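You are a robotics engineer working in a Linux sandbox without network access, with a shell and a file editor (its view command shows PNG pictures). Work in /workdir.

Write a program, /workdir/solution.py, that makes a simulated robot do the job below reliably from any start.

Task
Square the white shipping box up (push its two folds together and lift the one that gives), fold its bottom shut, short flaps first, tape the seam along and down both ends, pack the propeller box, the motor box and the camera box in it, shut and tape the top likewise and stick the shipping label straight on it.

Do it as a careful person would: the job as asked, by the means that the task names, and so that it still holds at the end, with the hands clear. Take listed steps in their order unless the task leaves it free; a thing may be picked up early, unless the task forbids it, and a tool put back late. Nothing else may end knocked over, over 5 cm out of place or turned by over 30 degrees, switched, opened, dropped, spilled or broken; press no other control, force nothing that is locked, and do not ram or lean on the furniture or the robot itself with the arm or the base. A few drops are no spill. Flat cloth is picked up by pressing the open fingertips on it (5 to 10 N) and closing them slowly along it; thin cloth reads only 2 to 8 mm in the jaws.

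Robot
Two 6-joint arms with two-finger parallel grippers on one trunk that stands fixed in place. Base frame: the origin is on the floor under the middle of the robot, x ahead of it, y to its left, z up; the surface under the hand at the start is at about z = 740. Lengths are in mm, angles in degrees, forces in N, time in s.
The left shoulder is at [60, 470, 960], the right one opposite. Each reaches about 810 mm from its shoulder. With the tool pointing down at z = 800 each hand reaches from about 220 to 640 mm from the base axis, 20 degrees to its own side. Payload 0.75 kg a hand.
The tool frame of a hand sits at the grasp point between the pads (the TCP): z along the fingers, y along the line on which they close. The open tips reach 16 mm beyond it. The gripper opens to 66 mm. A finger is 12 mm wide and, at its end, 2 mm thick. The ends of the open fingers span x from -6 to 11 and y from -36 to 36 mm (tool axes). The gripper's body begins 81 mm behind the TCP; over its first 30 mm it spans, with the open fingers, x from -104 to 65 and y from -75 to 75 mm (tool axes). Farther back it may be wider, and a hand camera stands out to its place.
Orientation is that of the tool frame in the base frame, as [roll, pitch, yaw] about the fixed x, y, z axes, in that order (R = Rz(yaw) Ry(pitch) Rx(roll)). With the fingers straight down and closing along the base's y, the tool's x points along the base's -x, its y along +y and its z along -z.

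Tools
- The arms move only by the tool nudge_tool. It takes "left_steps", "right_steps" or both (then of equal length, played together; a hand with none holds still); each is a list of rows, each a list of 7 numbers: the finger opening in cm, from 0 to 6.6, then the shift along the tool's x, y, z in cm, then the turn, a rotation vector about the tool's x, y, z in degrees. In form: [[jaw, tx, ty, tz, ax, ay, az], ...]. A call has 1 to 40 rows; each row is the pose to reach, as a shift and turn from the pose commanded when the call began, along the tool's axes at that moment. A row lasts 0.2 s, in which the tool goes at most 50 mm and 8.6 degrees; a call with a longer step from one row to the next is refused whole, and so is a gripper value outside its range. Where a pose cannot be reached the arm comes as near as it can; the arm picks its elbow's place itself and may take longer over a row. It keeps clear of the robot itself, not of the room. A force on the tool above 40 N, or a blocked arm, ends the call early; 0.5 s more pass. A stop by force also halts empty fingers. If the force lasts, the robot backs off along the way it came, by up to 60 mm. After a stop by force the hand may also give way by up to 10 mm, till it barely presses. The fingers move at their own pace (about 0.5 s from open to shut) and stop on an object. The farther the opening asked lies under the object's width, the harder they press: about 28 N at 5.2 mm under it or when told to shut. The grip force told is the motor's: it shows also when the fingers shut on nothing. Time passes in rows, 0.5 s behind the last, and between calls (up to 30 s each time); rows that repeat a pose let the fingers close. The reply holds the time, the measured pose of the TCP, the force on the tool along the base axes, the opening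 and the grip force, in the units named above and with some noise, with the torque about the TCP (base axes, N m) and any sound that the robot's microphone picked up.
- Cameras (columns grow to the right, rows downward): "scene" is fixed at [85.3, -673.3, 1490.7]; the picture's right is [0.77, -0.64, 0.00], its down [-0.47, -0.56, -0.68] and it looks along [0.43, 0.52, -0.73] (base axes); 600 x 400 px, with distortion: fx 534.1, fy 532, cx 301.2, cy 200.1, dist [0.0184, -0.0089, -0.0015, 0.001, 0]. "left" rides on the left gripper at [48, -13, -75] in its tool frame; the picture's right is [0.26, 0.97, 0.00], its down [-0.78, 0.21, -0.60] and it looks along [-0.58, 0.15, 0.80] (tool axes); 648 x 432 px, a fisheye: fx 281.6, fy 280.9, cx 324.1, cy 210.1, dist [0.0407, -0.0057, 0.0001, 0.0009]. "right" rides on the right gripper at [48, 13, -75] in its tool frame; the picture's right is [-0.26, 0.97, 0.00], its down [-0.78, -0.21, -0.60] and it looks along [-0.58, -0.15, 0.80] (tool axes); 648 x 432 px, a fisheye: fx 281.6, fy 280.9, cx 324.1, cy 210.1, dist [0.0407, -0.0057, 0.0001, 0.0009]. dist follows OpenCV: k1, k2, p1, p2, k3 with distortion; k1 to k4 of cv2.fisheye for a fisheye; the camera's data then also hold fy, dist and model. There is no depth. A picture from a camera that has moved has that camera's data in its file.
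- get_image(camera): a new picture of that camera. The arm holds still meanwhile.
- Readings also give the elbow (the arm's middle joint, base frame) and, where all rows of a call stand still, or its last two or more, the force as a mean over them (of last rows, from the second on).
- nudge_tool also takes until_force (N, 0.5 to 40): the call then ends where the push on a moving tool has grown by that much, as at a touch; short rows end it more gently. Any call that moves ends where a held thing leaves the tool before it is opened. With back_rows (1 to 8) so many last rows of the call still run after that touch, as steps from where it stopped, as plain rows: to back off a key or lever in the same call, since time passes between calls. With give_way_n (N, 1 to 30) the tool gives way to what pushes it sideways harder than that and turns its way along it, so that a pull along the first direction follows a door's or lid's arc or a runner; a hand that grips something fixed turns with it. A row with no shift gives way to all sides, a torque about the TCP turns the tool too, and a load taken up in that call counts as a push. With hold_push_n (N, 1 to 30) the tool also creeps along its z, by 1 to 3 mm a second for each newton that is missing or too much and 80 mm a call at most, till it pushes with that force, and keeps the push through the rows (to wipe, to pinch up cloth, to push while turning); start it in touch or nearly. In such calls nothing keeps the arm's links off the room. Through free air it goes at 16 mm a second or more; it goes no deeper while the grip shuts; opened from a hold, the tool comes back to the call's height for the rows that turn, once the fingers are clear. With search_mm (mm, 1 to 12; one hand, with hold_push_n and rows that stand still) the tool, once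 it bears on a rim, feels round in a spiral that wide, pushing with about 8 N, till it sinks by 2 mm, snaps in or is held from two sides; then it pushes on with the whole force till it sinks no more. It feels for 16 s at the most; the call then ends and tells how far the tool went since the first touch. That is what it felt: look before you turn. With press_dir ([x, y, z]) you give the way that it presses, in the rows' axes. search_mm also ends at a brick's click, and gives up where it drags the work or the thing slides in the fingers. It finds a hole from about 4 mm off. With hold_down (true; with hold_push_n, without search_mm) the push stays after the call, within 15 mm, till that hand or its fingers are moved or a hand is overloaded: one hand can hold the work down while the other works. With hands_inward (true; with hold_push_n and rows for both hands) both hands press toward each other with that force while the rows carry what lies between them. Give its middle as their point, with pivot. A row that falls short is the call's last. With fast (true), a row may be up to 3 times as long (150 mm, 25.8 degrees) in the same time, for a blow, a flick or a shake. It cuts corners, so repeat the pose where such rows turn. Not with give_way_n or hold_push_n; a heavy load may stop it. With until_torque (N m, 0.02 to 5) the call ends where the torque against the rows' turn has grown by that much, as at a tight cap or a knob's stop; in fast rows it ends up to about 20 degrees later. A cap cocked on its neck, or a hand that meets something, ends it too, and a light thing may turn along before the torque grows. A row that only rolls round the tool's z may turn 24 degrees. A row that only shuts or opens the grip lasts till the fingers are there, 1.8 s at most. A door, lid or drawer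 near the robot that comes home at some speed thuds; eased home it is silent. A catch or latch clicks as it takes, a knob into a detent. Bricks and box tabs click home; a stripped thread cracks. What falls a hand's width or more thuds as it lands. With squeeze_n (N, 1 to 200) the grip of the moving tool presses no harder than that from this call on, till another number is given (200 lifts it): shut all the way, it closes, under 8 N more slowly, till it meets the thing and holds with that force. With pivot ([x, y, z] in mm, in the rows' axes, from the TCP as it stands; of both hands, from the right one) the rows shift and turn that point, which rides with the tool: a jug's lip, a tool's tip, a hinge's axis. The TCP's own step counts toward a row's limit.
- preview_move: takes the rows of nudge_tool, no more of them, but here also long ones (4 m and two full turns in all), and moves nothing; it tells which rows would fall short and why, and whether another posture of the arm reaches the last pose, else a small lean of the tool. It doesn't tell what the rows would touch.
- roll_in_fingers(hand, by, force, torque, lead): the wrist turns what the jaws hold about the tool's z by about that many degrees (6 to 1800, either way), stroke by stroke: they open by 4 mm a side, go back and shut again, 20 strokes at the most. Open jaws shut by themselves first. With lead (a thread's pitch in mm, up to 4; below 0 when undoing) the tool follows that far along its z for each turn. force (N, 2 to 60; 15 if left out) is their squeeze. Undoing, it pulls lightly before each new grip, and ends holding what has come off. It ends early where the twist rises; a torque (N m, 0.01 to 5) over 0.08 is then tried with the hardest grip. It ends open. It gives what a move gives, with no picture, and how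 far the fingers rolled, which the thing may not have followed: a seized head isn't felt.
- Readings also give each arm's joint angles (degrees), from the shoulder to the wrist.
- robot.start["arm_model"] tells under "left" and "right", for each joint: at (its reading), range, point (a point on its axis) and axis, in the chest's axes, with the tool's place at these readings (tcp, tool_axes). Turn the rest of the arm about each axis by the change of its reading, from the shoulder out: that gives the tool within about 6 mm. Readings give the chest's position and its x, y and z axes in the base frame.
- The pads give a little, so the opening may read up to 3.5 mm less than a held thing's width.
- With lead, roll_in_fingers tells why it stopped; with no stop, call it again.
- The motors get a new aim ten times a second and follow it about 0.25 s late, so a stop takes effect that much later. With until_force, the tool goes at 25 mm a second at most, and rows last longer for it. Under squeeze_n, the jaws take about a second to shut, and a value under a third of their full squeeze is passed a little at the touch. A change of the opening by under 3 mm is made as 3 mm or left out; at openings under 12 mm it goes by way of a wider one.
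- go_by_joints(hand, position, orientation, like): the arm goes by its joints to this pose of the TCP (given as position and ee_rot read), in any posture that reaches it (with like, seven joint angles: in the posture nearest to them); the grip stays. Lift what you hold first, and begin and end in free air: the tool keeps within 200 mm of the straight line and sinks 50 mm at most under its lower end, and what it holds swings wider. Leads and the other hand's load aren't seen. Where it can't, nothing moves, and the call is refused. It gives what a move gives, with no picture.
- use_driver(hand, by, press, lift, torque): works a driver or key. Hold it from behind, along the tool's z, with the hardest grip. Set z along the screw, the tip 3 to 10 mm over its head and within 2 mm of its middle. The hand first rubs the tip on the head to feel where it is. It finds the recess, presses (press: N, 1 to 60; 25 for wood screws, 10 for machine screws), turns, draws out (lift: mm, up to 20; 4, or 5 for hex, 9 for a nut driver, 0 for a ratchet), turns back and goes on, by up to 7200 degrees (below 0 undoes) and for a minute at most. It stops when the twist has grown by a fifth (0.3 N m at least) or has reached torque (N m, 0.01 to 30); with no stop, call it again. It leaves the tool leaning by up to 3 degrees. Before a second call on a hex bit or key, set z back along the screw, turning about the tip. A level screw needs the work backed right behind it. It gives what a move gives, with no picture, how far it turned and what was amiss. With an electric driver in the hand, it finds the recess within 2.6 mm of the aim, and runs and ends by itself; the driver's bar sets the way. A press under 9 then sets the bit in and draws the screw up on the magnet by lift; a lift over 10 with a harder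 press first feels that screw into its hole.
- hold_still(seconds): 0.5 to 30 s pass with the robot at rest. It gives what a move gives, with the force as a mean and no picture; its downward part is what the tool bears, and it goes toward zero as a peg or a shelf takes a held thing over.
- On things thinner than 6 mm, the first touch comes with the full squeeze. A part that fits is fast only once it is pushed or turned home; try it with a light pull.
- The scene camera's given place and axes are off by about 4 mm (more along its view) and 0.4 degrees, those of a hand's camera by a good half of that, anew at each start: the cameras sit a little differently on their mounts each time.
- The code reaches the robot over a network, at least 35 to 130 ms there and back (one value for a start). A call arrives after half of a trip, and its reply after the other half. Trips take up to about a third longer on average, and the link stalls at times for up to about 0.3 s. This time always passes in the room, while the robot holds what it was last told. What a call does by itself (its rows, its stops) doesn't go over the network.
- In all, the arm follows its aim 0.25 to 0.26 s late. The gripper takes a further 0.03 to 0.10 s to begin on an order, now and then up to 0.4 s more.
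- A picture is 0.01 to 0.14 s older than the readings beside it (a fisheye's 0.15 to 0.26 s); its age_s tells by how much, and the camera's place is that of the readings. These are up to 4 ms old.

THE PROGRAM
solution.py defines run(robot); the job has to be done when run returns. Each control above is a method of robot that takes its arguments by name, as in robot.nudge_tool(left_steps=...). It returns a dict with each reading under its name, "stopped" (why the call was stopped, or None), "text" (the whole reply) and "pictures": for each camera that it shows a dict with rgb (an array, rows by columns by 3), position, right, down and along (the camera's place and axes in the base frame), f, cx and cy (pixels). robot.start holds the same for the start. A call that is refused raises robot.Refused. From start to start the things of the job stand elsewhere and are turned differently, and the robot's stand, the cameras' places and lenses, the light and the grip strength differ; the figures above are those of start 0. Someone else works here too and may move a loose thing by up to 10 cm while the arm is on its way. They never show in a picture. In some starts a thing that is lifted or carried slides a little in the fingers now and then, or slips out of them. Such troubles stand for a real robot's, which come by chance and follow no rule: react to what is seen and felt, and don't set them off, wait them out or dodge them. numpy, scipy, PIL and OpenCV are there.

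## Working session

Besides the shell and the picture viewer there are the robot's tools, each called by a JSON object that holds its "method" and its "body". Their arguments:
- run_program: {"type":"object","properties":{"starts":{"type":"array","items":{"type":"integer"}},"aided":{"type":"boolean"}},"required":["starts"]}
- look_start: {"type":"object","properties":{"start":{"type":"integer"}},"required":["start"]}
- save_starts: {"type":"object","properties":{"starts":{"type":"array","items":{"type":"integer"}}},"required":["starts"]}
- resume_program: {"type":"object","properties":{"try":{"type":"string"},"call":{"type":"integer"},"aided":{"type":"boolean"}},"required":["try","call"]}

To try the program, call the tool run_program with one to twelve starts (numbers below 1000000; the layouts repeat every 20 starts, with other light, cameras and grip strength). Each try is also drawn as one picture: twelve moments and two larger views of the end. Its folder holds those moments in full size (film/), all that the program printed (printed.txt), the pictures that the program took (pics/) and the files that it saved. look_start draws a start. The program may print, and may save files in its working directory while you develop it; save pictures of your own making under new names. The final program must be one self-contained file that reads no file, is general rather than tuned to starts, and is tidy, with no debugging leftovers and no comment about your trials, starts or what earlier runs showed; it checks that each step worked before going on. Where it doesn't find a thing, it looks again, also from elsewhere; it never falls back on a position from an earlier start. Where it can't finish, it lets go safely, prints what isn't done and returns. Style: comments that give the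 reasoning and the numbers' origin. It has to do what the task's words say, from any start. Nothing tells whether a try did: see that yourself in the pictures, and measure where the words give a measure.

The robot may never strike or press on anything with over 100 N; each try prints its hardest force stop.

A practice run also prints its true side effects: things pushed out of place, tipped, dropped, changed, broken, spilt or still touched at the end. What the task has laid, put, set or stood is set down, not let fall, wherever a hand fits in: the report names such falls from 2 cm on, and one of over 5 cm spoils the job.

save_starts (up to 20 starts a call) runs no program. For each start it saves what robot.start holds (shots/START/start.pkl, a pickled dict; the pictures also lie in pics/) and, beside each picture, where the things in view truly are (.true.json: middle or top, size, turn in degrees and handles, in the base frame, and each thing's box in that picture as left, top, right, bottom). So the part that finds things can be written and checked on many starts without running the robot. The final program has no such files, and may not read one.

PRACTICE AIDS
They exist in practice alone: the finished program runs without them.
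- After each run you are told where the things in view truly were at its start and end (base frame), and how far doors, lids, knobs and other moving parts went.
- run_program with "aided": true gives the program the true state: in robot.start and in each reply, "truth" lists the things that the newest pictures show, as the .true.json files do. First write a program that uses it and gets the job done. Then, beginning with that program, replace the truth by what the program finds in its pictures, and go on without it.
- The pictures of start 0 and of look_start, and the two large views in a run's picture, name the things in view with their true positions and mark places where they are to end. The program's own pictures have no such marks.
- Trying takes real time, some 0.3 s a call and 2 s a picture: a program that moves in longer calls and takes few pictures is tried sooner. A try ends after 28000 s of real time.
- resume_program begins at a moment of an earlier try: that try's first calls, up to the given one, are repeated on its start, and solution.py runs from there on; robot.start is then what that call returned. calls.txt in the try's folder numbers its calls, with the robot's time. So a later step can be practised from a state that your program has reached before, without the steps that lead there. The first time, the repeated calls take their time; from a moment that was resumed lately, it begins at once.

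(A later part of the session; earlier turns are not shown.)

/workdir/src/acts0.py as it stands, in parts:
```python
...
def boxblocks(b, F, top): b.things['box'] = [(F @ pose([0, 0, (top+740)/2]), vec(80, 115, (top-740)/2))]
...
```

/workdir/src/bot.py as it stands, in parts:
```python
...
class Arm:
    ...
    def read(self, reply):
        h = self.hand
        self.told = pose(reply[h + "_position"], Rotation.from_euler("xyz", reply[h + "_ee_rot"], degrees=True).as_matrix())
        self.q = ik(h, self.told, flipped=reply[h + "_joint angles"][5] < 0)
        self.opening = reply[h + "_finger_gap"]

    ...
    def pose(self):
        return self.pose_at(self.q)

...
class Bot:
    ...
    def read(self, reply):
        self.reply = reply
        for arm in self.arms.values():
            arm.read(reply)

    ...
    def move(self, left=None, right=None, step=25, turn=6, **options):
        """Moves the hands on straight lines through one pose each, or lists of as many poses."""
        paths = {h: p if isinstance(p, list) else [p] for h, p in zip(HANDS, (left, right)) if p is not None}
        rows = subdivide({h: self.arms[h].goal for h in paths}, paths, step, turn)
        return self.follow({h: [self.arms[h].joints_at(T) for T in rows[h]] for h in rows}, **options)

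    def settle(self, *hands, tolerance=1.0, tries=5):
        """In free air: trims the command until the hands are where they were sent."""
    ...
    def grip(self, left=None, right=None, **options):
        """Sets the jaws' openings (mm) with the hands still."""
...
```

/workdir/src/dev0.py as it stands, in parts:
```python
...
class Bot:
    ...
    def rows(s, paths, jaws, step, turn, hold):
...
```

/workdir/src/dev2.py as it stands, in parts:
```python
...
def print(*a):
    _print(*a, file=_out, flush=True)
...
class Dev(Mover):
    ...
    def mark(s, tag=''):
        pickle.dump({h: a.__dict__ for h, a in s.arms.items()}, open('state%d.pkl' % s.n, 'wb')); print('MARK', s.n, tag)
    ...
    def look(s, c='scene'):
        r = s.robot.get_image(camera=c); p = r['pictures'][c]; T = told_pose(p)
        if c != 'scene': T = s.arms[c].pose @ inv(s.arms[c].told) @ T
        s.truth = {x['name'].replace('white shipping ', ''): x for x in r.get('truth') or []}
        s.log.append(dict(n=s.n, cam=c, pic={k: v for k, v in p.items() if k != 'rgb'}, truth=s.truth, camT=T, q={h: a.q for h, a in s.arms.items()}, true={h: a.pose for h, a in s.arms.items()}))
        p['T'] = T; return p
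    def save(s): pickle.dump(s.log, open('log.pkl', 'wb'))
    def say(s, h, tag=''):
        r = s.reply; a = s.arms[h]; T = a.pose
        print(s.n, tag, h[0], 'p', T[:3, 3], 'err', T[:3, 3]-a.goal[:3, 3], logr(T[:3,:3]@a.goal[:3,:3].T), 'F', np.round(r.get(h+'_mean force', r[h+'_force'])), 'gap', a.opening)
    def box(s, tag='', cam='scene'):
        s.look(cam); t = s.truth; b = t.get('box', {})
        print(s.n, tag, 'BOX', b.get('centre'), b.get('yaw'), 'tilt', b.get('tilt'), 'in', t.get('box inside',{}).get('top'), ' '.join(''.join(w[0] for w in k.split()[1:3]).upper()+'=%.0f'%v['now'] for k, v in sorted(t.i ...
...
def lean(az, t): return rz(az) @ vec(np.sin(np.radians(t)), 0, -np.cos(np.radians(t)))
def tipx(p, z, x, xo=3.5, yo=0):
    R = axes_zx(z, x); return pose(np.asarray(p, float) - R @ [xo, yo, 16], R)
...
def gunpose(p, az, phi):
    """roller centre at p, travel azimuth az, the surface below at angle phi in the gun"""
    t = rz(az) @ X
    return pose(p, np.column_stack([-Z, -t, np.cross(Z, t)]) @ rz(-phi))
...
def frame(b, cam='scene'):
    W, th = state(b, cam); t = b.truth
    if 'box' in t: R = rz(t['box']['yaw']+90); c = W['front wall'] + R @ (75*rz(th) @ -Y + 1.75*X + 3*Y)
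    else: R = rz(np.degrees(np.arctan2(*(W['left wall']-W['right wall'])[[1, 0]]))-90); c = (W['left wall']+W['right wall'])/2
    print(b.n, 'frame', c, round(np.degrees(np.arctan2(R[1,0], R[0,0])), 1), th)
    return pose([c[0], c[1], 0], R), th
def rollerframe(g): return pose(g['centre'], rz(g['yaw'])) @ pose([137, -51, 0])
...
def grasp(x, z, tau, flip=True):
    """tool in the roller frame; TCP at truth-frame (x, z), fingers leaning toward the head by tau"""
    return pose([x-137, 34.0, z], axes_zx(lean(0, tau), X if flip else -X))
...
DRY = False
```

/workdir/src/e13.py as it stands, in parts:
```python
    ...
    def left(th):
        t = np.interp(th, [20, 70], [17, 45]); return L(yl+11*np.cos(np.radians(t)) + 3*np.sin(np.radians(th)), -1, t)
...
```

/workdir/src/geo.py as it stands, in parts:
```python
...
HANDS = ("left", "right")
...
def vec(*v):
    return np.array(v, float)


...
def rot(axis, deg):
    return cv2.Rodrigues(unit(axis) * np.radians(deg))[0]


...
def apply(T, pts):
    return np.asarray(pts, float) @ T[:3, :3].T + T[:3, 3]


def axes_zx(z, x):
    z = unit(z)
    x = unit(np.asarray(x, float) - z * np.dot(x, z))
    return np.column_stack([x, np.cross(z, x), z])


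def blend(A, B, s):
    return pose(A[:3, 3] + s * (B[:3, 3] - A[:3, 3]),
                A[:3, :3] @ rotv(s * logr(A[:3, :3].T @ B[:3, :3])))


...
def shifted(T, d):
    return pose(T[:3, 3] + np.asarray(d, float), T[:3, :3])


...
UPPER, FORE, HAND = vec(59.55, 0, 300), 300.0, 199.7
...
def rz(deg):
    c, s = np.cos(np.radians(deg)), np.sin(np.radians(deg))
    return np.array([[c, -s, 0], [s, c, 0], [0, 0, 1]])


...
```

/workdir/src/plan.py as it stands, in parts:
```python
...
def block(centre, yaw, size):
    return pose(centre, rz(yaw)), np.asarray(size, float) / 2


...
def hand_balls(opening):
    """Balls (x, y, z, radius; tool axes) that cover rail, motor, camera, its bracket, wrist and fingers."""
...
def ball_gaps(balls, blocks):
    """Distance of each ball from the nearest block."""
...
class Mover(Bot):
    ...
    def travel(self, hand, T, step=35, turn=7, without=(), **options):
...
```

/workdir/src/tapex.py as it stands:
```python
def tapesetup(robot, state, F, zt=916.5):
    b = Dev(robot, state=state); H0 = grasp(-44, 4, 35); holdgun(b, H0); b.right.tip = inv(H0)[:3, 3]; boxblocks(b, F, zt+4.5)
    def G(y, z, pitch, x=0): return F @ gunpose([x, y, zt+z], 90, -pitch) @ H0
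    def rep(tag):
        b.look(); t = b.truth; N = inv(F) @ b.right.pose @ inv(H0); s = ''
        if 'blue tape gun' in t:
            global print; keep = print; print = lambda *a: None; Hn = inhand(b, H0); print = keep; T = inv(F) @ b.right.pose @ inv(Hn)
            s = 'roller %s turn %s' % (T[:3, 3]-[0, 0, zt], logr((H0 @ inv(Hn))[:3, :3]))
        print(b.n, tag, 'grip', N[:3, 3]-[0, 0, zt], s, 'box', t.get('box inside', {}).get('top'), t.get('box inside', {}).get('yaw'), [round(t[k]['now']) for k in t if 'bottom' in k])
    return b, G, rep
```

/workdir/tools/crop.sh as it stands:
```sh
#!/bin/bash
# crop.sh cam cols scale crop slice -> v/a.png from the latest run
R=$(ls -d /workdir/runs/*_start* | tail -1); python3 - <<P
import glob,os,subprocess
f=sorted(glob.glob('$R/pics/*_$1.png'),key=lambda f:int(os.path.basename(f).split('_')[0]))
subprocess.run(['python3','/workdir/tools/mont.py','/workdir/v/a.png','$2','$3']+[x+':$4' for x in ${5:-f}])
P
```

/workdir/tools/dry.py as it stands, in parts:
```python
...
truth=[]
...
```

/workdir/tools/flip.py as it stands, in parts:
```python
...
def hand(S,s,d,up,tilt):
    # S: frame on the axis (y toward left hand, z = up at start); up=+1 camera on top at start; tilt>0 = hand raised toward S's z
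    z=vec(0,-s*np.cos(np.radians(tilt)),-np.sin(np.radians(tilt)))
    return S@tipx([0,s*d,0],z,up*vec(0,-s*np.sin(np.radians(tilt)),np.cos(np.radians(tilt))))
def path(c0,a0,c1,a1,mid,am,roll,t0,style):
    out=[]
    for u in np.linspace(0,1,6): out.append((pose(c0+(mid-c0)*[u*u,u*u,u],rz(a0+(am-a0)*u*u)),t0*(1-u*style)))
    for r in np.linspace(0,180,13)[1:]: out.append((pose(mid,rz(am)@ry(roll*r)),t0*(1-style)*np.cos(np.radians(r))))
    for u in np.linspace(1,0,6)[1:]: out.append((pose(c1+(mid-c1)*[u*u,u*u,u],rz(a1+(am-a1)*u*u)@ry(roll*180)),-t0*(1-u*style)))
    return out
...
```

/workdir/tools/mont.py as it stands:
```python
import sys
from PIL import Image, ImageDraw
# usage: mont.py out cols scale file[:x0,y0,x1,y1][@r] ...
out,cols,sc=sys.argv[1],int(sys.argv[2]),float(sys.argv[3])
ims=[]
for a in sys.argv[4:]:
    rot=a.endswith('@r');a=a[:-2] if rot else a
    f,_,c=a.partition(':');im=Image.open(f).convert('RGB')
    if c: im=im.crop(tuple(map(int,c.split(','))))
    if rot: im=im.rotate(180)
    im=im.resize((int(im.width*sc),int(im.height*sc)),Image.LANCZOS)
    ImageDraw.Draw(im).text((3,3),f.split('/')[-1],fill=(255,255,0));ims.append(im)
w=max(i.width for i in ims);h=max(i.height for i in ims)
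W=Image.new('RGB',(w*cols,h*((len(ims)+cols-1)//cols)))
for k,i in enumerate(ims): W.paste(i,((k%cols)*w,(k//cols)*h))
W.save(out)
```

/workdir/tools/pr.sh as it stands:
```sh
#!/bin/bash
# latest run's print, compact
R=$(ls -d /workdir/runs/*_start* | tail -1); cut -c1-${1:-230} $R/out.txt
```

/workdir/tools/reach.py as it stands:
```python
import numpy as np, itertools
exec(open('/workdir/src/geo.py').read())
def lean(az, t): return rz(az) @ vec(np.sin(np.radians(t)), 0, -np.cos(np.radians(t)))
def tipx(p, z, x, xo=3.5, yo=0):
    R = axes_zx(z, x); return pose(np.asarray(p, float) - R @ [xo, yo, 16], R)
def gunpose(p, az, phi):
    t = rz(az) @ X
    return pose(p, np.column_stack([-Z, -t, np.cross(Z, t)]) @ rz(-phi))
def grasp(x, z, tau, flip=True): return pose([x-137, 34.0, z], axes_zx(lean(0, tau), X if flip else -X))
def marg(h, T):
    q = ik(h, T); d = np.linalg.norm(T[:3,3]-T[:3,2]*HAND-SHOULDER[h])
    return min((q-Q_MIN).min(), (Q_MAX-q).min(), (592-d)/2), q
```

```bash
cd /workdir && python3 - <<'E'
s=open('tools/flip.py').read()
s=s[:s.index('res=[]')]+'''
res=[]
B=hand_balls(0); B=B[B[:,2]<-30]
for az in range(30,151,10):
  for ln in (35,40,45,50,55,60):
    for r in (0,45,90,135,180,225,270,315):
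        m=99; mb=99; qs=[]
        for c0,c1,psi in (((330,-70),(330,-30),50),((380,-30),(380,-10),55),((330,-30),(330,0),40),((330,-30),(330,0),62)):
            P=path(vec(*c0,830),psi-90,vec(*c1,830),psi-90,vec(c1[0]-10,c1[1],920),psi-90,1,50,0)
            for S,t in P:
                T=pose(S[:3,3],rz(psi-90))@tipx([0,-78.5,0],lean(az,ln),rot(lean(az,ln),r)@-Z)
                k,q=marg('right',T); qs.append(q); W=np.column_stack([apply(T,B[:,:3]),B[:,3]])
                m=min(m,k-8*(q[4]<25)); mb=min(mb,ball_gaps(W,room+[(S,vec(113.5,78.5,90))]).min())
        res.append((round(min(m,mb)),round(m),round(mb),az,ln,r,np.min(qs,0),np.max(qs,0)))
res.sort(key=lambda r:-r[0])
for r in res[:10]: print(*r)
for t0 in (45,55):
  for roll,up in itertools.product((1,-1),(1,-1)):
    o=[]
    for c0,c1,psi in (((330,-70),(330,-30),50),((380,-30),(380,-10),55),((330,-30),(330,0),40),((330,-30),(330,0),62)):
        P=path(vec(*c0,830),psi-90,vec(*c1,830),psi-90,vec(c1[0]-10,c1[1],920),psi-90,roll,t0,0)
        M=[marg('left',hand(S,1,78.5,up,t)) for S,t in P]; o.append(round(min(x[0] for x in M)))
    print(t0,roll,up,o)
'''
open('tools/flip3.py','w').write(s)
E
time python3 tools/flip3.py
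```

```text
9 16 9 130 60 270 [ 33.   5. 119.  85.  26. 105.] [ 55.  29. 139. 143.  53. 146.]
4 4 8 130 60 0 [  33.    5.  118.   84.   26. -164.] [  55.   29.  138.  142.   53. -123.]
4 17 4 130 60 135 [ 33.   6. 118.  84.  27. -30.] [ 54.  30. 138. 142.  53.  11.]
4 17 4 130 60 180 [ 33.   6. 119.  85.  27.  15.] [ 54.  30. 139. 142.  53.  56.]
3 20 3 60 50 0 [  67.    7.  107. -110.   30.  101.] [ 84.  28. 134. -61.  58. 141.]
3 3 3 70 50 0 [  63.    3.  113. -132.   21.   98.] [ 83.  25. 138. -66.  48. 152.]
3 3 4 70 50 315 [  64.    4.  113. -132.   21.   53.] [ 83.  26. 138. -65.  49. 107.]
3 3 4 130 55 0 [  35.    4.  117.   76.   21. -157.] [  56.   27.  137.  136.   48. -114.]
3 3 4 130 55 180 [ 34.   4. 117.  77.  21.  21.] [ 55.  28. 138. 137.  48.  65.]
3 3 5 130 55 270 [ 35.   3. 118.  77.  21. 111.] [ 56.  27. 138. 138.  48. 155.]
45 1 1 [-5, -11, -18, -10]
45 1 -1 [-11, -11, -20, 19]
45 -1 1 [-11, -11, -20, 19]
45 -1 -1 [-5, -11, -18, -10]
55 1 1 [-13, -17, -24, -12]
55 1 -1 [-15, -19, -26, 17]
55 -1 1 [-15, -19, -26, 17]
55 -1 -1 [-13, -17, -24, -12]
real	0m10.100s
user	0m10.229s
sys	0m0.044s
```

```bash
cd /workdir && cat > tools/maps.py <<'E'
exec(open('/workdir/tools/flip.py').read().split('res=[]')[0])
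HB=hand_balls(30)[:13]
def ok(h,Ts,F,q5=14):
    qs=[]
    for T in Ts:
        T=F@T; m,q=marg(h,T); qs.append(q)
        if m<0 or q[4]<q5 or ball_gaps(np.column_stack([apply(T,HB[:,:3]),HB[:,3]]),room).min()<5: return False
    return len(qs)<2 or np.abs(np.diff(qs,axis=0)).max()<120
def show(name,f,psis=(10,20,30,40,50,60,70,80)):
    for cx in (330,390):
        o=[]
        for psi in psis:
            good=[cy for cy in range(-200,161,20) if f(pose([cx,cy,0],rz(psi)))]
            o.append('%4d..%-4d'%(good[0],good[-1]) if good else '    --    ')
        print('%-16s'%name,cx,' '.join(o))
def short(zt): return lambda F: all(ok(h,[tipx([20,s*y,zt+z],lean(0,12),-X) for y,z in ((175,96),(175,50),(97,0),(100,-42))],F) for h,s in zip(HANDS,(1,-1)))
def S(s,a,zt,r=60,out=0,skew=35):
    a_=np.radians(a); off=np.interp(a,[0,60,90],[8,6,3.5])+out; az=180+skew if s>0 else skew
    return tipx(vec(s*(75-r*np.sin(a_)+off*np.cos(a_)),0,zt+r*np.cos(a_)+off*np.sin(a_)),lean(az,np.interp(a,[0,90],[42,52])),-rz(az)@X,0)
def long_(zt,skew=35): return lambda F: all(ok(h,[S(s,0,zt,66,22,skew),S(s,45,zt,skew=skew),S(s,92,zt,skew=skew)],F) for h,s in zip(HANDS,(1,-1)))
def tape(zt,tau,p0,p1):
    H=grasp(-44,4,tau); return lambda F: ok('right',[gunpose([0,y,zt+z],90,-p)@H for y,z,p in ((-145,-58,p0),(-127,0,p0),(-60,16,20),(0,16,30),(100,16,p1),(127,-58,p1),(150,35,p1-15))],F)
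def pack(h,sx): return lambda F: ok(h,[pose([sx*40,28,z],axes_zx(lean(0 if sx>0 else 180,30),-sx*X)) for z in (800,960)],F)
if __name__=='__main__':
    print(' '*21,' '.join('%-10d'%p for p in (10,20,30,40,50,60,70,80)))
    for zt in (916.5,844.5):
        print('zt',zt); show('short',short(zt)); show('long',long_(zt)); show('long55',long_(zt,55))
        show('hold',lambda F: ok('left',[tipx([0,85,zt+z],lean(-90,38),Y,-2) for z in (85,3)],F))
        for tau in (35,20): show('tape%d'%tau,tape(zt,tau,-10,50))
    for h in HANDS:
        for sx in (1,-1): show('pack %s %d'%(h,sx),pack(h,sx))
E
time python3 tools/maps.py
```

```text
                      10         20         30         40         50         60         70         80        
zt 916.5
short            330 -120..120  -120..120  -120..80   -120..60   -100..0     -80..-40   -80..-80      --    
short            390 -100..80   -100..80   -100..40    -80..-20   -80..-80      --         --         --    
long             330   60..160   100..160   160..160  -140..160  -180..160  -200..160  -200..160  -200..160 
long             390     --      120..160   120..160   -60..160  -140..160  -180..160  -200..160  -200..120 
long55           330  160..160   -80..160  -140..160  -180..160  -200..160  -200..160  -200..-120 -200..20  
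long55           390  120..160   -20..160   -80..160  -120..160  -180..160  -200..120  -200..-120 -200..-40 
hold             330 -200..160  -200..160  -200..160  -200..160  -200..160  -180..160  -140..160  -100..160 
hold             390 -200..160  -200..160  -200..160  -200..160  -200..160  -160..160  -140..160  -100..160 
tape35           330 -200..-200 -200..-160 -200..-120 -200..-60  -200..0    -200..60   -200..100  -200..20  
tape35           390     --     -200..-160 -200..-120 -200..-60  -200..0    -200..60   -200..20   -140..-100
tape20           330     --         --         --         --         --      100..100   160..160      --    
tape20           390     --         --         --         --         --         --         --         --    
zt 844.5
short            330 -140..140  -140..120  -140..120  -140..100  -120..60   -100..0    -100..-40   -80..-80 
short            390 -120..100  -120..100  -120..80   -100..40   -100..-20   -80..-80      --         --    
long             330   20..160   160..160      --     -160..0    -200..160  -200..160  -200..160    80..160 
long             390  140..160   160..160      --     -100..160  -160..160  -200..160  -200..160  -200..120 
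long55           330     --     -120..-80  -160..160  -200..160  -200..160    80..160  -200..-180 -200..-20 
long55           390     --      -40..160  -100..160  -160..160  -200..160  -200..120  -200..-180 -200..-80 
hold             330 -200..160  -200..160  -200..160  -200..-40  -200..120  -200..160  -160..160  -140..160 
hold             390 -200..160  -200..160  -200..160  -200..-60  -200..40   -180..160  -160..160  -120..160 
tape35           330     --     -180..-180     --      -40..-40  -180..20   -200..80   -120..140      --    
tape35           390     --         --         --     -200..-40  -100..20    -20..80      0..60       --    
tape20           330     --         --         --         --         --         --         --         --    
tape20           390     --         --         --         --         --         --         --         --    
pack left 1      330  -60..160   -60..160   -40..160   -40..160   -20..160     0..160     0..160    20..160 
pack left 1      390  -40..160   -20..160   -20..160     0..160    20..160    20..160    40..160    40..160 
pack left -1     330  -20..160   -40..160   -40..160   -60..160   -80..160   -80..160   -80..160  -100..160 
pack left -1     390   20..160    20..160     0..160   -20..160   -40..160   -40..160   -60..160   -60..160 
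pack right 1     330 -200..40   -200..40   -180..60   -120..60    -80..80    -80..80   -100..80   -200..100 
pack right 1     390 -200..0    -200..20   -180..20   -140..40   -120..40   -160..60   -200..60   -200..60  
pack right -1    330 -200..-60  -200..-60  -200..-60  -100..-60      --         --     -200..-180 -200..-40 
pack right -1    390 -200..-100 -200..-100 -160..-100     --         --         --     -200..-80  -200..-80 
real	0m2.428s
user	0m2.550s
sys	0m0.032s
```

```bash
cd /workdir && python3 - <<'E'
exec(open('/workdir/tools/flip.py').read().split('res=[]')[0])
for h,s,d,off,roll,up in (('left',1,78.5,-90,1,-1),('right',-1,113.5,0,-1,1),('right',-1,113.5,0,1,-1)):
  for t0 in (50,):
    P=path(vec(330,-70,830),50+off,vec(330,-70,830),50+off,vec(320,-40,930),50+off,roll,t0,0)
    print(h,roll,up)
    for S,t in P[::5]+P[8:15:3]+P[-1:]:
        T=hand(S,s,d,up,t); m,q=marg(h,T); print('  ',round(t),round(m),q,T[:3,3]-T[:3,2]*HAND)
E
```

```text
left 1 -1
   50 16 [-43.  52.  58. -42.  73. 101.] [468.  94. 997.]
   50 24 [-41.  38.  63. -41.  80.  97.] [ 458.  124. 1097.]
   13 4 [-34.  64.  44. -81. 107.  35.] [543. 148. 943.]
   -43 41 [-38.  27.  91. -63.  56. -39.] [ 417.  189. 1056.]
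   -50 19 [-42.  48.  59. -41.  76. -81.] [ 470.  103. 1033.]
   35 -14 [-37.  73.  11. -65. 119.  46.] [ 551.   95. 1020.]
   0 14 [-32.  54.  67. -86.  96.  32.] [512. 183. 930.]
   -35 39 [-36.  29.  97. -81.  59. -11.] [ 419.  212. 1016.]
   -50 16 [-42.  52.  58. -42.  73. -78.] [471.  98. 993.]
right -1 1
   50 23 [27. 45. 72. 37. 83. 56.] [ 525. -234.  993.]
   50 24 [30. 39. 64. 37. 93. 67.] [ 515. -204. 1093.]
   13 18 [ 21.  50.  74.  78. 101. -21.] [ 541. -282.  942.]
   -43 -11 [ 32.  69.  11.  50. 130. -72.] [ 574. -155. 1060.]
   -50 27 [  28.   41.   71.   37.   87. -120.] [ 520. -226. 1037.]
   35 35 [22. 33. 91. 69. 78.  8.] [ 488. -293. 1016.]
   0 7 [ 23.  60.  56.  78. 114. -28.] [ 574. -249.  930.]
   -35 -17 [ 30.  73.  11.  61. 134. -56.] [ 598. -156. 1020.]
   -50 24 [  27.   44.   73.   37.   83. -124.] [ 521. -230.  997.]
right 1 -1
   50 24 [  27.   44.   73.   37.   83. -124.] [ 521. -230.  997.]
   50 24 [  31.   38.   64.   37.   93. -112.] [ 511. -200. 1097.]
   13 -4 [ 26.  72.  28.  79. 125. -29.] [ 599. -209.  943.]
   -43 39 [25. 29. 87. 57. 74. 30.] [ 482. -271. 1056.]
   -50 26 [27. 42. 70. 36. 87. 59.] [ 524. -229. 1033.]
   35 -17 [ 30.  73.  11.  61. 134. -56.] [ 598. -156. 1020.]
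   0 7 [ 23.  60.  56.  78. 114. -28.] [ 574. -249.  930.]
   -35 35 [22. 33. 91. 69. 78.  8.] [ 488. -293. 1016.]
   -50 23 [27. 45. 72. 37. 83. 56.] [ 525. -234.  993.]
```

```bash
cd /workdir && cat > src/acts1.py <<'E'
def put_gun(b, H, centre=(421, -575, 769), yaw=7):
    P = rollerframe(dict(centre=centre, yaw=yaw)) @ H
    b.travel('right', shifted(P, [0, 0, 70])); b.settle('right'); b.move(right=shifted(P, [0, 0, 8]), step=12, keep_trim=True)
    b.right.load = None; b.move(right=P, step=3, keep_trim=True); b.grip(right=40); b.held['right'] = np.zeros((0, 4)); b.right.tip = np.zeros(3)
    b.move(right=shifted(P, [0, 0, 70]), step=12); b.things['gun'] = [block([419, -566, 769], 10, [307, 125, 58])]
def flip(b, F0, F1, h0=88, force=14):
    S0, S1 = F0 @ pose([0, 0, 920-h0]), F1 @ pose([0, 0, 740+h0])
    mid = pose([315, 15, 995], blend(S0, S1, 0.5)[:3, :3])
    def hands(S, roll, tilt, out=0):
        t = np.radians(tilt); z = vec(-np.cos(t), 0, -np.sin(t))
        L = S @ pose(R=rot(X, roll)) @ tipx([78.5+out+5.5*abs(np.sin(t)), 0, 0], z, vec(np.sin(t), 0, -np.cos(t)))
        d = lean(40, 60); return L, S @ tipx([-78.5-out-2, 0, 0], d, rot(d, 270) @ -Z)
    def go(rows, f=force, **kw):
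        P = [hands(*r) for r in rows]; a = rows[-1][0][:3, 0]
        return b.move(left=[p[0] for p in P], right=[p[1] for p in P], push={'left': -f*a, 'right': f*a}, **kw)
    b.left.jaw, b.right.jaw = 66, 0; b.left.tip = b.right.tip = vec(3.5, 0, 16); t0, sg = 50, -1
    for h, T in zip(HANDS, hands(S0, 0, t0, 25)): b.travel(h, T)
    b.settle(*HANDS); go([(S0, 0, t0, 0)], 0, step=5, keep_trim=True); b.box('touch'); go([(S0, 0, t0, 0)]*3, keep_trim=True); b.box('squeezed'); b.say('left'); b.say('right')
    U = np.linspace(0, 1, 7)[1:]
    def way(S, u): return shifted(blend(S, mid, u*u), [0, 0, (u-u*u)*(mid[2, 3]-S[2, 3])])
    go([(way(S0, u), 0, t0*(1-u*u)) for u in U], step=15, turn=4); b.box('up'); b.say('left'); b.say('right')
    go([(mid, sg*r, 0) for r in np.arange(6, 91, 6)]); b.box('90')
    go([(mid, sg*r, 0) for r in np.arange(96, 181, 6)]); b.box('180'); b.say('left'); b.say('right')
    go([(way(S1, u), sg*180, -t0*(1-u*u)) for u in np.linspace(1, 0.08, 7)], step=15, turn=4); b.box('near')
    go([(shifted(S1, [0, 0, -3]), sg*180, -t0)], step=4); b.box('down'); b.say('left'); b.say('right')
    go([(shifted(S1, [0, 0, -3]), sg*180, -t0)]*3, 0); go([(S1, sg*180, -t0, 25)], 0, step=6); b.box('free')
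E
cat > src/e31.py <<'E'
def run(robot):
    F = pose([334, -71, 0], rz(48)); zt = 916.5
    b, G, rep = tapesetup(robot, ('045_start10', 253), F); H = grasp(-44, 4, 35)
    b.move(right=G(145, -55, 50), step=6); b.move(right=G(165, 40, 35), step=10); rep('snap')
    b.move(left=shifted(b.left.goal, [0, 0, 60]), step=12); put_gun(b, H); b.look('right'); print(b.truth.get('blue tape gun')); b.mark('gun back')
    F, _ = frame(b) if not DRY else (F, 0); boxblocks(b, F, 921)
    flip(b, F, pose([335, -50, 0], rz(48))); b.mark('flipped'); b.save()
E
./b.sh src/geo.py src/bot.py src/plan.py src/dev2.py src/acts0.py src/tapex.py src/acts1.py src/e31.py && V=1 python3 tools/dry.py runs/045_start10 | tail -22
```

```text
built 635
257 snap grip [ -0. 165.  40.] roller [-123.9  207.3   58.4] turn [  0.3  -1.4 -37. ] box [336.0, -71.0, 911.0] -42.0 [90, 90, 90]
{'name': 'blue tape gun', 'centre': [140.0, -60.0, 1110.0], 'size': [307.0, 125.0, 58.0], 'yaw': 166.0, 'tilt': 89, 'foot_top_z': [954.0, 1267.0], 'handles': [[131.0, -49.0, 1204.0]]}
MARK 265 gun back
271  l [-44.  56.  49. -36.  80. 102.]
271  r [ 36.  20. 141. 118.  49. 108.]
273  l [-29.  44.  74. -78. 104. 120.]
273  r [ 52.  -2. 124.  85.  30. 165.]
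WARN 273 left [-29.  43.  75. -78. 104. 169.] [-29.  43.  75. -78. 104. 175.] [376.  87. 997.]
277  l [-29.  44.  74. -78. 104. -59.]
277  r [ 52.  -2. 124.  85.  30. 165.]
281  l [-41.  54.  56. -36.  78. -73.]
281  r [ 40.  22. 138. 121.  48. 108.]
MARK 284 flipped

left [ -44.   43.   24.  -78.   78. -173.] [-29.  57.  75. -35. 104. 181.]
right [-39.  -5.  61. -74.  22.  27.] [102.  41. 151. 122.  82. 165.]
```

```bash
cd /workdir && sed -i 's/t0, sg = 50, -1/t0, sg = 50, 1/; s/rot(d, 270) @ -Z/rot(d, 255) @ -Z/' src/acts1.py && ./b.sh src/geo.py src/bot.py src/plan.py src/dev2.py src/acts0.py src/tapex.py src/acts1.py src/e31.py && python3 tools/dry.py runs/045_start10 | tail -5
```

```text
built 635

left [-44.  44.  24. -78.  78. -75.] [-29.  57.  74. -35. 104. 120.]
right [-39.  -2.  61. -74.  22.  27.] [102.  41. 146. 122.  82. 150.]
```

{"method": "resume_program", "body": {"try": "045_start10", "call": 253, "aided": true}}

```text
start 10: the program ran to its end; ended at 583 s after 44 calls; force stops 4, the hardest at 52 N; side effects: none; picture: runs/046_start10/film.png
truly, at the start (base frame, mm): white shipping box middle [383.0, -180.0, 742.0], turned -90.0 degrees; propeller box middle [393.0, 55.0, 755.0], turned -88.0 degrees; white shipping box inside top [338.0, -180.0, 818.0], turned -90.0 degrees; motor box middle [300.0, 5.0, 760.0], turned -86.0 degrees; camera box middle [284.0, 125.0, 757.0], turned -41.0 degrees; shipping label middle [515.0, 85.0, 815.0], turned -90.0 degrees; white shipping box back wall middle [383.0, -330.0, 751.0], turned to 178.0 degrees (shut 90.0, open 0.0); white shipping box back bottom flap middle [294.0, -330.0, 751.0], turned to 0.0 degrees (shut 90.0, open 0.0); white shipping box back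 top flap middle [472.0, -330.0, 751.0], turned to 0.0 degrees (shut 90.0, open 0.0); white shipping box left wall middle [383.0, -145.0, 748.0], turned to 2.0 degrees (shut 90.0, open 0.0); white shipping box front bottom flap middle [294.0, -180.0, 742.0], turned to 0.0 degrees (shut 90.0, open 0.0); white shipping box front top flap middle [472.0, -180.0, 742.0], turned to 0.0 degrees (shut 90.0, open 0.0); white shipping box left bottom flap middle [298.0, -145.0, 748.0], turned to 0.0 degrees (shut 90.0, open 0.0); white shipping box left top flap middle [468.0, -145.0, 748.0], turned to 0.0 degrees (shut 90.0, open 0.0); blue tape gun middle [419.0, -566.0, 769.0], turned 10.0 degrees; label feeder middle [541.0, 85.0, 777.0], turned -90.0 degrees
truly, at the end (base frame, mm): white shipping box middle [289.0, -122.0, 866.0], turned -42.0 degrees; propeller box middle [400.0, 288.0, 755.0], turned -90.0 degrees; white shipping box inside top [340.0, -65.0, 911.0], turned -42.0 degrees; motor box middle [270.0, 201.0, 760.0], turned -90.0 degrees; camera box middle [270.0, 289.0, 757.0], turned 0.0 degrees; shipping label middle [515.0, 85.0, 815.0], turned -90.0 degrees; white shipping box front bottom flap middle [314.0, -93.0, 917.0], turned to 90.1 degrees (shut 90.0, open 0.0); white shipping box back wall middle [395.0, -10.0, 866.0], turned to 91.8 degrees (shut 90.0, open 0.0); white shipping box back bottom flap middle [369.0, -39.0, 917.0], turned to 90.0 degrees (shut 90.0, open 0.0); white shipping box left bottom flap middle [286.0, -18.0, 913.0], turned to 89.8 degrees (shut 90.0, open 0.0); white shipping box back top flap middle [394.0, -11.0, 778.0], turned to 1.1 degrees (shut 90.0, open 0.0); white shipping box left wall middle [259.0, 9.0,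 866.0], turned to 88.2 degrees (shut 90.0, open 0.0); white shipping box front top flap middle [290.0, -121.0, 778.0], turned to 2.2 degrees (shut 90.0, open 0.0); white shipping box left top flap middle [259.0, 9.0, 782.0], turned to 0.0 degrees (shut 90.0, open 0.0); label feeder middle [541.0, 85.0, 777.0], turned -90.0 degrees
truly, parts that move: white shipping box back wall turns from 90 (shut) to 0 (open) degrees: 178 at the start, 91.8 to 178 on the way, 91.8 at the end; white shipping box back bottom flap turns from 90 (shut) to 0 (open) degrees: 0 at the start, 0 to 90.2 on the way, 90 at the end; white shipping box back top flap turns from 90 (shut) to 0 (open) degrees: 0 at the start, -0.3 to 2.4 on the way, 1.1 at the end; white shipping box left wall turns from 90 (shut) to 0 (open) degrees: 2 at the start, 2 to 88.3 on the way, 88.2 at the end; white shipping box front bottom flap turns from 90 (shut) to 0 (open) degrees: 0 at the start, 0 to 90.2 on the way, 90.1 at the end; white shipping box front top flap turns from 90 (shut) to 0 (open) degrees: 0 at the start, -1.9 to 2.2 on the way, 2.2 at the end; white shipping box left bottom flap turns from 90 (shut) to 0 (open) degrees: 0 at the start, 0 to 89.9 on the way, 89.8 at the end; white shipping box left top flap turns from 90 (shut) to 0 (open) degrees: 0 at the start, 0 to 0 on the way, 0 at the end
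```

```bash
cd /workdir && tools/pr.sh 150; tools/crop.sh scene 4 1.0 140,80,440,340 "f[-8:]"
```

```text
call 255 STOP  ['heard: snap']
257 snap grip [ -0.9 165.6  39.4] roller [ -1.3 171.1  36.7] turn [ 0.  -0.1 -2. ] box [335.0, -71.0, 911.0] -42.0 [90, 90, 90]
{'name': 'blue tape gun', 'centre': [423.0, -576.0, 769.0], 'size': [307.0, 125.0, 58.0], 'yaw': 6.0, 'tilt': 0, 'foot_top_z': [740.0, 798.0], 'handle
MARK 268 gun back
269 frame [333.9 -69.6 866. ] 48.0 88.2
274 touch BOX [285.0, -127.0, 866.0] -42.0 tilt 90 in [336.0, -70.0, 911.0] BB=90 BT=0 BW=92 FB=90 FT=1 LB=90 LT=0 LW=88 RT=-0 RW=88
276 squeezed BOX [285.0, -127.0, 866.0] -42.0 tilt 90 in [336.0, -69.0, 911.0] BB=90 BT=0 BW=92 FB=90 FT=1 LB=90 LT=0 LW=88 RT=-0 RW=88
276  l p [395.8  -1.9 846. ] err [ 1.5  0.6 -0.5] [ 0.1 -0.   0.2] F [ 7. 13. -4.] gap 65.9
276  r p [ 275.1 -144.2  837.6] err [-1.  -0.7 -1.6] [-0.5  0.2  0.1] F [-10. -12. -10.] gap 0.0
278 up BOX [288.0, -118.0, 866.0] -41.0 tilt 90 in [338.0, -60.0, 911.0] BB=90 BT=0 BW=92 FB=90 FT=-0 LB=90 LT=0 LW=88 RT=-0 RW=88
278  l p [ 364.5   73.4 1002.1] err [-13.7 -11.8   3.6] [-0.3 -0.3 -2.1] F [11. -8. -4.] gap 65.9
278  r p [ 263.4  -59.3 1002.7] err [ 6.1 -0.3  0.5] [ 0.1  0.2 -0.9] F [ 1. -1. -6.] gap 0.0
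280 90 BOX [288.0, -118.0, 866.0] -41.0 tilt 90 in [338.0, -60.0, 911.0] BB=90 BT=0 BW=92 FB=90 FT=-0 LB=90 LT=0 LW=88 RW=88
282 180 BOX [288.0, -118.0, 866.0] -41.0 tilt 90 in [338.0, -60.0, 911.0] BB=90 BT=0 BW=92 FB=90 FT=-0 LB=90 LT=0 LW=88 RW=88
282  l p [364.7  73.9 991.2] err [-13.5 -11.3  -0.3] [ 0.1  0.2 -1.9] F [ 8. -6. -6.] gap 65.9
282  r p [ 260.1  -59.8 1003.1] err [ 2.8 -0.8  0.9] [ 0.2  0.1 -0.6] F [ 3.  6. -2.] gap 0.0
call 283 STOP stopped in row 16 (left hand): the force on the tool passed its limit at 52 N (the readings are from after the []
286 near BOX [291.0, -119.0, 866.0] -42.0 tilt 90 in [342.0, -62.0, 911.0] BB=90 BT=1 BW=92 FB=90 FT=-0 LB=90 LT=0 LW=88 RT=-0 RW=88
call 287 STOP stopped in row 11 (right hand): the force on the tool passed its limit at 40 N (the readings are from after th []
290 down BOX [290.0, -121.0, 866.0] -42.0 tilt 90 in [341.0, -63.0, 911.0] BB=90 BT=-0 BW=92 FB=90 FT=1 LB=90 LT=0 LW=88 RT=-0 RW=88
290  l p [386.7  15.  929.7] err [ 0.1 -0.   0.2] [-0.  -0.  -0.1] F [-3.  1. -2.] gap 65.9
290  r p [ 283.2 -106.4  926.4] err [0. 0. 0.] [0. 0. 0.] F [-0.  2. -1.] gap 0.0
call 291 STOP stopped in row 4 (right hand): the force on the tool passed its limit at 47 N (the readings are from after the []
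call 294 STOP stopped in row 10 (right hand): the force on the tool passed its limit at 43 N (the readings are from after th []
297 free BOX [289.0, -122.0, 866.0] -42.0 tilt 90 in [340.0, -65.0, 911.0] BB=90 BT=1 BW=92 FB=90 FT=2 LB=90 LT=0 LW=88 RW=88
MARK 297 flipped
```

View /workdir/v/a.png

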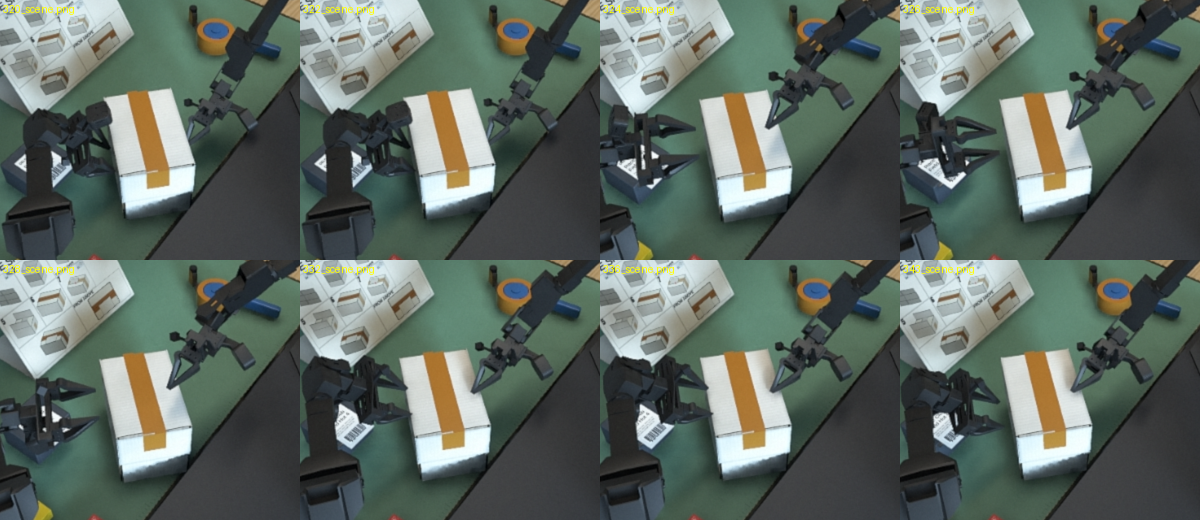

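```bash
cd /workdir && python3 - <<'E'
s=open('src/acts1.py').read()
s=s.replace("""    go([(way(S0, u), 0, t0*(1-u*u)) for u in U], step=15, turn=4); b.box('up'); b.say('left'); b.say('right')
""","""    for u in (0.06, 0.12, 0.2, 0.35, 0.5, 0.75, 1):
        go([(way(S0, u), 0, t0*(1-u*u))], step=8, turn=3); b.box('up %.2f' % u); b.say('left'); b.say('right')
        if not DRY and u > 0.15 and b.truth['box inside']['top'][2] < 915: b.save(); raise SystemExit
""")
open('src/acts1.py','w').write(s)
E
cat > src/e32.py <<'E'
def run(robot):
    b = Dev(robot, state=('046_start10', 268)); F = pose([335, -70, 0], rz(48)); boxblocks(b, F, 921)
    try: flip(b, F, pose([335, -50, 0], rz(48))); b.mark('flipped')
    except SystemExit: pass
    b.save()
E
./b.sh src/geo.py src/bot.py src/plan.py src/dev2.py src/acts0.py src/tapex.py src/acts1.py src/e32.py && python3 tools/dry.py runs/045_start10 | tail -5
```

```text
built 635

left [-44.  44.  32. -78.  78. -75.] [-29.  56.  74. -35. 104. 120.]
right [-31.  -2. 124.  77.  25.  70.] [ 52.  23. 146. 122.  51. 150.]
```

{"method": "resume_program", "body": {"try": "046_start10", "call": 268, "aided": true}}

```text
start 10: the program ran to its end; ended at 557 s after 13 calls; force stops 0; side effects: parcel is still touched; parcel back is still touched; picture: runs/047_start10/film.png
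truly, at the start (base frame, mm): white shipping box middle [383.0, -180.0, 742.0], turned -90.0 degrees; propeller box middle [393.0, 55.0, 755.0], turned -88.0 degrees; white shipping box inside top [338.0, -180.0, 818.0], turned -90.0 degrees; motor box middle [300.0, 5.0, 760.0], turned -86.0 degrees; camera box middle [284.0, 125.0, 757.0], turned -41.0 degrees; shipping label middle [515.0, 85.0, 815.0], turned -90.0 degrees; white shipping box back wall middle [383.0, -330.0, 751.0], turned to 178.0 degrees (shut 90.0, open 0.0); white shipping box back bottom flap middle [294.0, -330.0, 751.0], turned to 0.0 degrees (shut 90.0, open 0.0); white shipping box back top flap middle [472.0, -330.0, 751.0], turned to 0.0 degrees (shut 90.0, open 0.0); white shipping box left wall middle [383.0, -145.0, 748.0], turned to 2.0 degrees (shut 90.0, open 0.0); white shipping box front bottom flap middle [294.0, -180.0, 742.0], turned to 0.0 degrees (shut 90.0, open 0.0); white shipping box front top flap middle [472.0, -180.0, 742.0], turned to 0.0 degrees (shut 90.0, open 0.0); white shipping box left bottom flap middle [298.0, -145.0, 748.0], turned to 0.0 degrees (shut 90.0, open 0.0); white shipping box left top flap middle [468.0, -145.0, 748.0], turned to 0.0 degrees (shut 90.0, open 0.0); blue tape gun middle [419.0, -566.0, 769.0], turned 10.0 degrees; label feeder middle [541.0, 85.0, 777.0], turned -90.0 degrees
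truly, at the end (base frame, mm): white shipping box middle [285.0, -126.0, 866.0], turned -42.0 degrees; propeller box middle [400.0, 288.0, 755.0], turned -90.0 degrees; white shipping box inside top [337.0, -69.0, 911.0], turned -42.0 degrees; motor box middle [270.0, 201.0, 760.0], turned -90.0 degrees; camera box middle [270.0, 289.0, 757.0], turned 0.0 degrees; shipping label middle [515.0, 85.0, 815.0], turned -90.0 degrees; white shipping box back wall middle [391.0, -15.0, 866.0], turned to 91.8 degrees (shut 90.0, open 0.0); white shipping box back bottom flap middle [366.0, -43.0, 917.0], turned to 90.1 degrees (shut 90.0, open 0.0); white shipping box front bottom flap middle [311.0, -98.0, 917.0], turned to 90.1 degrees (shut 90.0, open 0.0); white shipping box front top flap middle [286.0, -126.0, 778.0], turned to 0.7 degrees (shut 90.0, open 0.0); white shipping box back top flap middle [391.0, -15.0, 778.0], turned to 0.2 degrees (shut 90.0, open 0.0); white shipping box left bottom flap middle [283.0, -22.0, 913.0], turned to 89.8 degrees (shut 90.0, open 0.0); white shipping box left wall middle [255.0, 4.0, 866.0], turned to 88.2 degrees (shut 90.0, open 0.0); white shipping box left top flap middle [255.0, 4.0, 782.0], turned to 0.0 degrees (shut 90.0, open 0.0); label feeder middle [541.0, 85.0, 777.0], turned -90.0 degrees; leaflet middle [774.0, -245.0, 873.0], turned -90.0 degrees
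truly, parts that move: white shipping box back wall turns from 90 (shut) to 0 (open) degrees: 178 at the start, 91.8 to 178 on the way, 91.8 at the end; white shipping box back bottom flap turns from 90 (shut) to 0 (open) degrees: 0 at the start, 0 to 90.2 on the way, 90.1 at the end; white shipping box back top flap turns from 90 (shut) to 0 (open) degrees: 0 at the start, 0 to 0.2 on the way, 0.2 at the end; white shipping box left wall turns from 90 (shut) to 0 (open) degrees: 2 at the start, 2 to 88.3 on the way, 88.2 at the end; white shipping box front bottom flap turns from 90 (shut) to 0 (open) degrees: 0 at the start, 0 to 90.2 on the way, 90.1 at the end; white shipping box front top flap turns from 90 (shut) to 0 (open) degrees: 0 at the start, 0 to 0.9 on the way, 0.7 at the end; white shipping box left bottom flap turns from 90 (shut) to 0 (open) degrees: 0 at the start, 0 to 89.9 on the way, 89.8 at the end; white shipping box left top flap turns from 90 (shut) to 0 (open) degrees: 0 at the start, 0 to 0 on the way, 0 at the end
```

```bash
cd /workdir && tools/pr.sh 110; tools/crop.sh scene 4 1.2 160,100,410,320 "f[-4:]"
```

```text
273 touch BOX [286.0, -126.0, 866.0] -42.0 tilt 90 in [337.0, -69.0, 911.0] BB=90 BT=0 BW=92 FB=90 FT=1 LB=90 
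275 squeezed BOX [286.0, -126.0, 866.0] -42.0 tilt 90 in [337.0, -68.0, 911.0] BB=90 BT=0 BW=92 FB=90 FT=1 LB=
275  l p [397.7  -1.1 847.9] err [2.2 1.8 1.4] [0.2 0.  0.4] F [-6. 24.  0.] gap 65.9
275  r p [ 276.6 -143.4  838.9] err [-0.7  0.6 -0.3] [0.  0.1 0.3] F [-10. -10.  -8.] gap 0.0
277 up 0.06 BOX [286.0, -126.0, 866.0] -42.0 tilt 90 in [337.0, -69.0, 911.0] BB=90 BT=0 BW=92 FB=90 FT=1 LB=9
277  l p [398.   -2.4 857.2] err [2.7 0.2 0.9] [-0.  -0.2  0.2] F [13.  4. -5.] gap 65.9
277  r p [ 276.8 -144.4  848. ] err [-0.4 -0.7 -1. ] [-0.1  0.1  0. ] F [  1.  -3. -10.] gap 0.0
279 up 0.12 BOX [285.0, -127.0, 866.0] -42.0 tilt 90 in [336.0, -70.0, 911.0] BB=90 BT=0 BW=92 FB=90 FT=1 LB=9
279  l p [395.4  -1.2 865. ] err [ 0.2  0.3 -1. ] [ 0.3 -0.1 -0.1] F [18. -1. -4.] gap 65.9
279  r p [ 275.1 -144.   856.4] err [-1.9 -1.3 -2.4] [-0.6  0.5  0.1] F [ -9. -11. -10.] gap 0.0
281 up 0.20 BOX [285.0, -126.0, 866.0] -42.0 tilt 90 in [337.0, -69.0, 911.0] BB=90 BT=0 BW=92 FB=90 FT=1 LB=9
281  l p [394.6   0.6 878.7] err [-0.3 -0.2 -0.2] [ 0.2 -0.3 -0.1] F [23. -6. -3.] gap 65.9
281  r p [ 274.3 -142.5  868.9] err [-2.1 -1.9 -2.9] [-0.7  0.5  0.2] F [-10. -12.  -9.] gap 0.0
```

View /workdir/v/a.png

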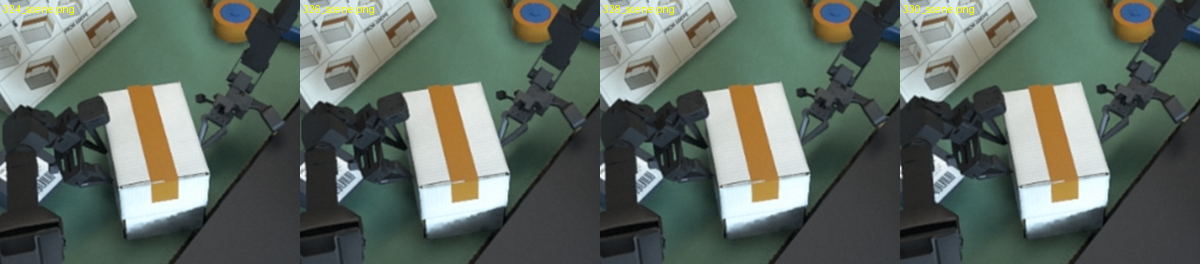

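```bash
cd /workdir && cat > src/e33.py <<'E'
def run(robot):
    b = Dev(robot, state=('046_start10', 268)); F = pose([336, -70, 0], rz(48)); boxblocks(b, F, 921); b.right.tip = vec(3.5, 0, 16)
    def drag(name, c, z, ln, jaw):
        b.right.jaw = jaw; P = lambda d, dz=0: tipx([c[0]+0.82*d, c[1]-0.57*d, z+dz+5.5*np.sin(np.radians(ln))], lean(55, ln), -rz(55) @ X)
        b.travel('right', P(0, 30)); b.settle('right')
        for f, dz in ((0, 10), (15, 0)):
            b.move(right=[P(0, dz)]*3, step=5, push={'right': -f*Z}, keep_trim=True); o = []
            for d in (25, -25, 0):
                b.move(right=P(d, dz), step=5, push={'right': -f*Z}, keep_trim=True); e = b.right.pose[:3, 3]-b.right.goal[:3, 3]; o.append((round(0.82*e[0]-0.57*e[1], 1), round(e[2], 1)))
            print(name, ln, jaw, f, [(float(a), float(c_)) for a, c_ in o])
        b.move(right=P(0, 30), step=10); b.box()
    drag('box', (310, -99), 920, 0, 0); drag('box', (310, -99), 920, 35, 0); drag('box', (310, -99), 920, 0, 40)
    drag('table', (380, -330), 740, 0, 0); b.save()
E
./b.sh src/geo.py src/bot.py src/plan.py src/dev2.py src/acts0.py src/tapex.py src/acts1.py src/e33.py && python3 tools/dry.py runs/045_start10 | tail -5
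```

```text
built 643

right [-33.  -1.  82.  -9.  23. -36.] [ 61.  27. 139.  72.  84.  69.]
```

{"method": "resume_program", "body": {"try": "046_start10", "call": 268, "aided": true}}

```text
start 10: the program ran to its end; ended at 636 s after 52 calls; force stops 1, the hardest at 40 N; side effects: none; picture: runs/048_start10/film.png
truly, at the start (base frame, mm): white shipping box middle [383.0, -180.0, 742.0], turned -90.0 degrees; propeller box middle [393.0, 55.0, 755.0], turned -88.0 degrees; white shipping box inside top [338.0, -180.0, 818.0], turned -90.0 degrees; motor box middle [300.0, 5.0, 760.0], turned -86.0 degrees; camera box middle [284.0, 125.0, 757.0], turned -41.0 degrees; shipping label middle [515.0, 85.0, 815.0], turned -90.0 degrees; white shipping box back wall middle [383.0, -330.0, 751.0], turned to 178.0 degrees (shut 90.0, open 0.0); white shipping box back bottom flap middle [294.0, -330.0, 751.0], turned to 0.0 degrees (shut 90.0, open 0.0); white shipping box back top flap middle [472.0, -330.0, 751.0], turned to 0.0 degrees (shut 90.0, open 0.0); white shipping box left wall middle [383.0, -145.0, 748.0], turned to 2.0 degrees (shut 90.0, open 0.0); white shipping box front bottom flap middle [294.0, -180.0, 742.0], turned to 0.0 degrees (shut 90.0, open 0.0); white shipping box front top flap middle [472.0, -180.0, 742.0], turned to 0.0 degrees (shut 90.0, open 0.0); white shipping box left bottom flap middle [298.0, -145.0, 748.0], turned to 0.0 degrees (shut 90.0, open 0.0); white shipping box left top flap middle [468.0, -145.0, 748.0], turned to 0.0 degrees (shut 90.0, open 0.0); blue tape gun middle [419.0, -566.0, 769.0], turned 10.0 degrees; label feeder middle [541.0, 85.0, 777.0], turned -90.0 degrees
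truly, at the end (base frame, mm): white shipping box middle [290.0, -137.0, 866.0], turned -41.0 degrees; propeller box middle [400.0, 288.0, 755.0], turned -90.0 degrees; white shipping box inside top [341.0, -80.0, 911.0], turned -41.0 degrees; motor box middle [270.0, 201.0, 760.0], turned -90.0 degrees; camera box middle [270.0, 289.0, 757.0], turned 0.0 degrees; shipping label middle [515.0, 85.0, 815.0], turned -90.0 degrees; white shipping box back bottom flap middle [370.0, -53.0, 917.0], turned to 89.9 degrees (shut 90.0, open 0.0); white shipping box back wall middle [395.0, -24.0, 866.0], turned to 91.8 degrees (shut 90.0, open 0.0); white shipping box left bottom flap middle [286.0, -33.0, 913.0], turned to 89.8 degrees (shut 90.0, open 0.0); white shipping box front bottom flap middle [315.0, -109.0, 917.0], turned to 90.2 degrees (shut 90.0, open 0.0); white shipping box left wall middle [258.0, -7.0, 866.0], turned to 88.2 degrees (shut 90.0, open 0.0); white shipping box back top flap middle [394.0, -25.0, 778.0], turned to 1.2 degrees (shut 90.0, open 0.0); white shipping box front top flap middle [290.0, -137.0, 778.0], turned to 0.0 degrees (shut 90.0, open 0.0); white shipping box left top flap middle [258.0, -7.0, 782.0], turned to 0.0 degrees (shut 90.0, open 0.0); blue tape gun middle [422.0, -576.0, 769.0], turned 6.0 degrees; label feeder middle [541.0, 85.0, 777.0], turned -90.0 degrees
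truly, parts that move: white shipping box back wall turns from 90 (shut) to 0 (open) degrees: 178 at the start, 91.8 to 178 on the way, 91.8 at the end; white shipping box back bottom flap turns from 90 (shut) to 0 (open) degrees: 0 at the start, 0 to 90.1 on the way, 89.9 at the end; white shipping box back top flap turns from 90 (shut) to 0 (open) degrees: 0 at the start, 0 to 2.5 on the way, 1.2 at the end; white shipping box left wall turns from 90 (shut) to 0 (open) degrees: 2 at the start, 2 to 88.2 on the way, 88.2 at the end; white shipping box front bottom flap turns from 90 (shut) to 0 (open) degrees: 0 at the start, 0 to 90.2 on the way, 90.2 at the end; white shipping box front top flap turns from 90 (shut) to 0 (open) degrees: 0 at the start, -1.4 to 0.9 on the way, 0 at the end; white shipping box left bottom flap turns from 90 (shut) to 0 (open) degrees: 0 at the start, 0 to 89.8 on the way, 89.8 at the end; white shipping box left top flap turns from 90 (shut) to 0 (open) degrees: 0 at the start, 0 to 0 on the way, 0 at the end
```

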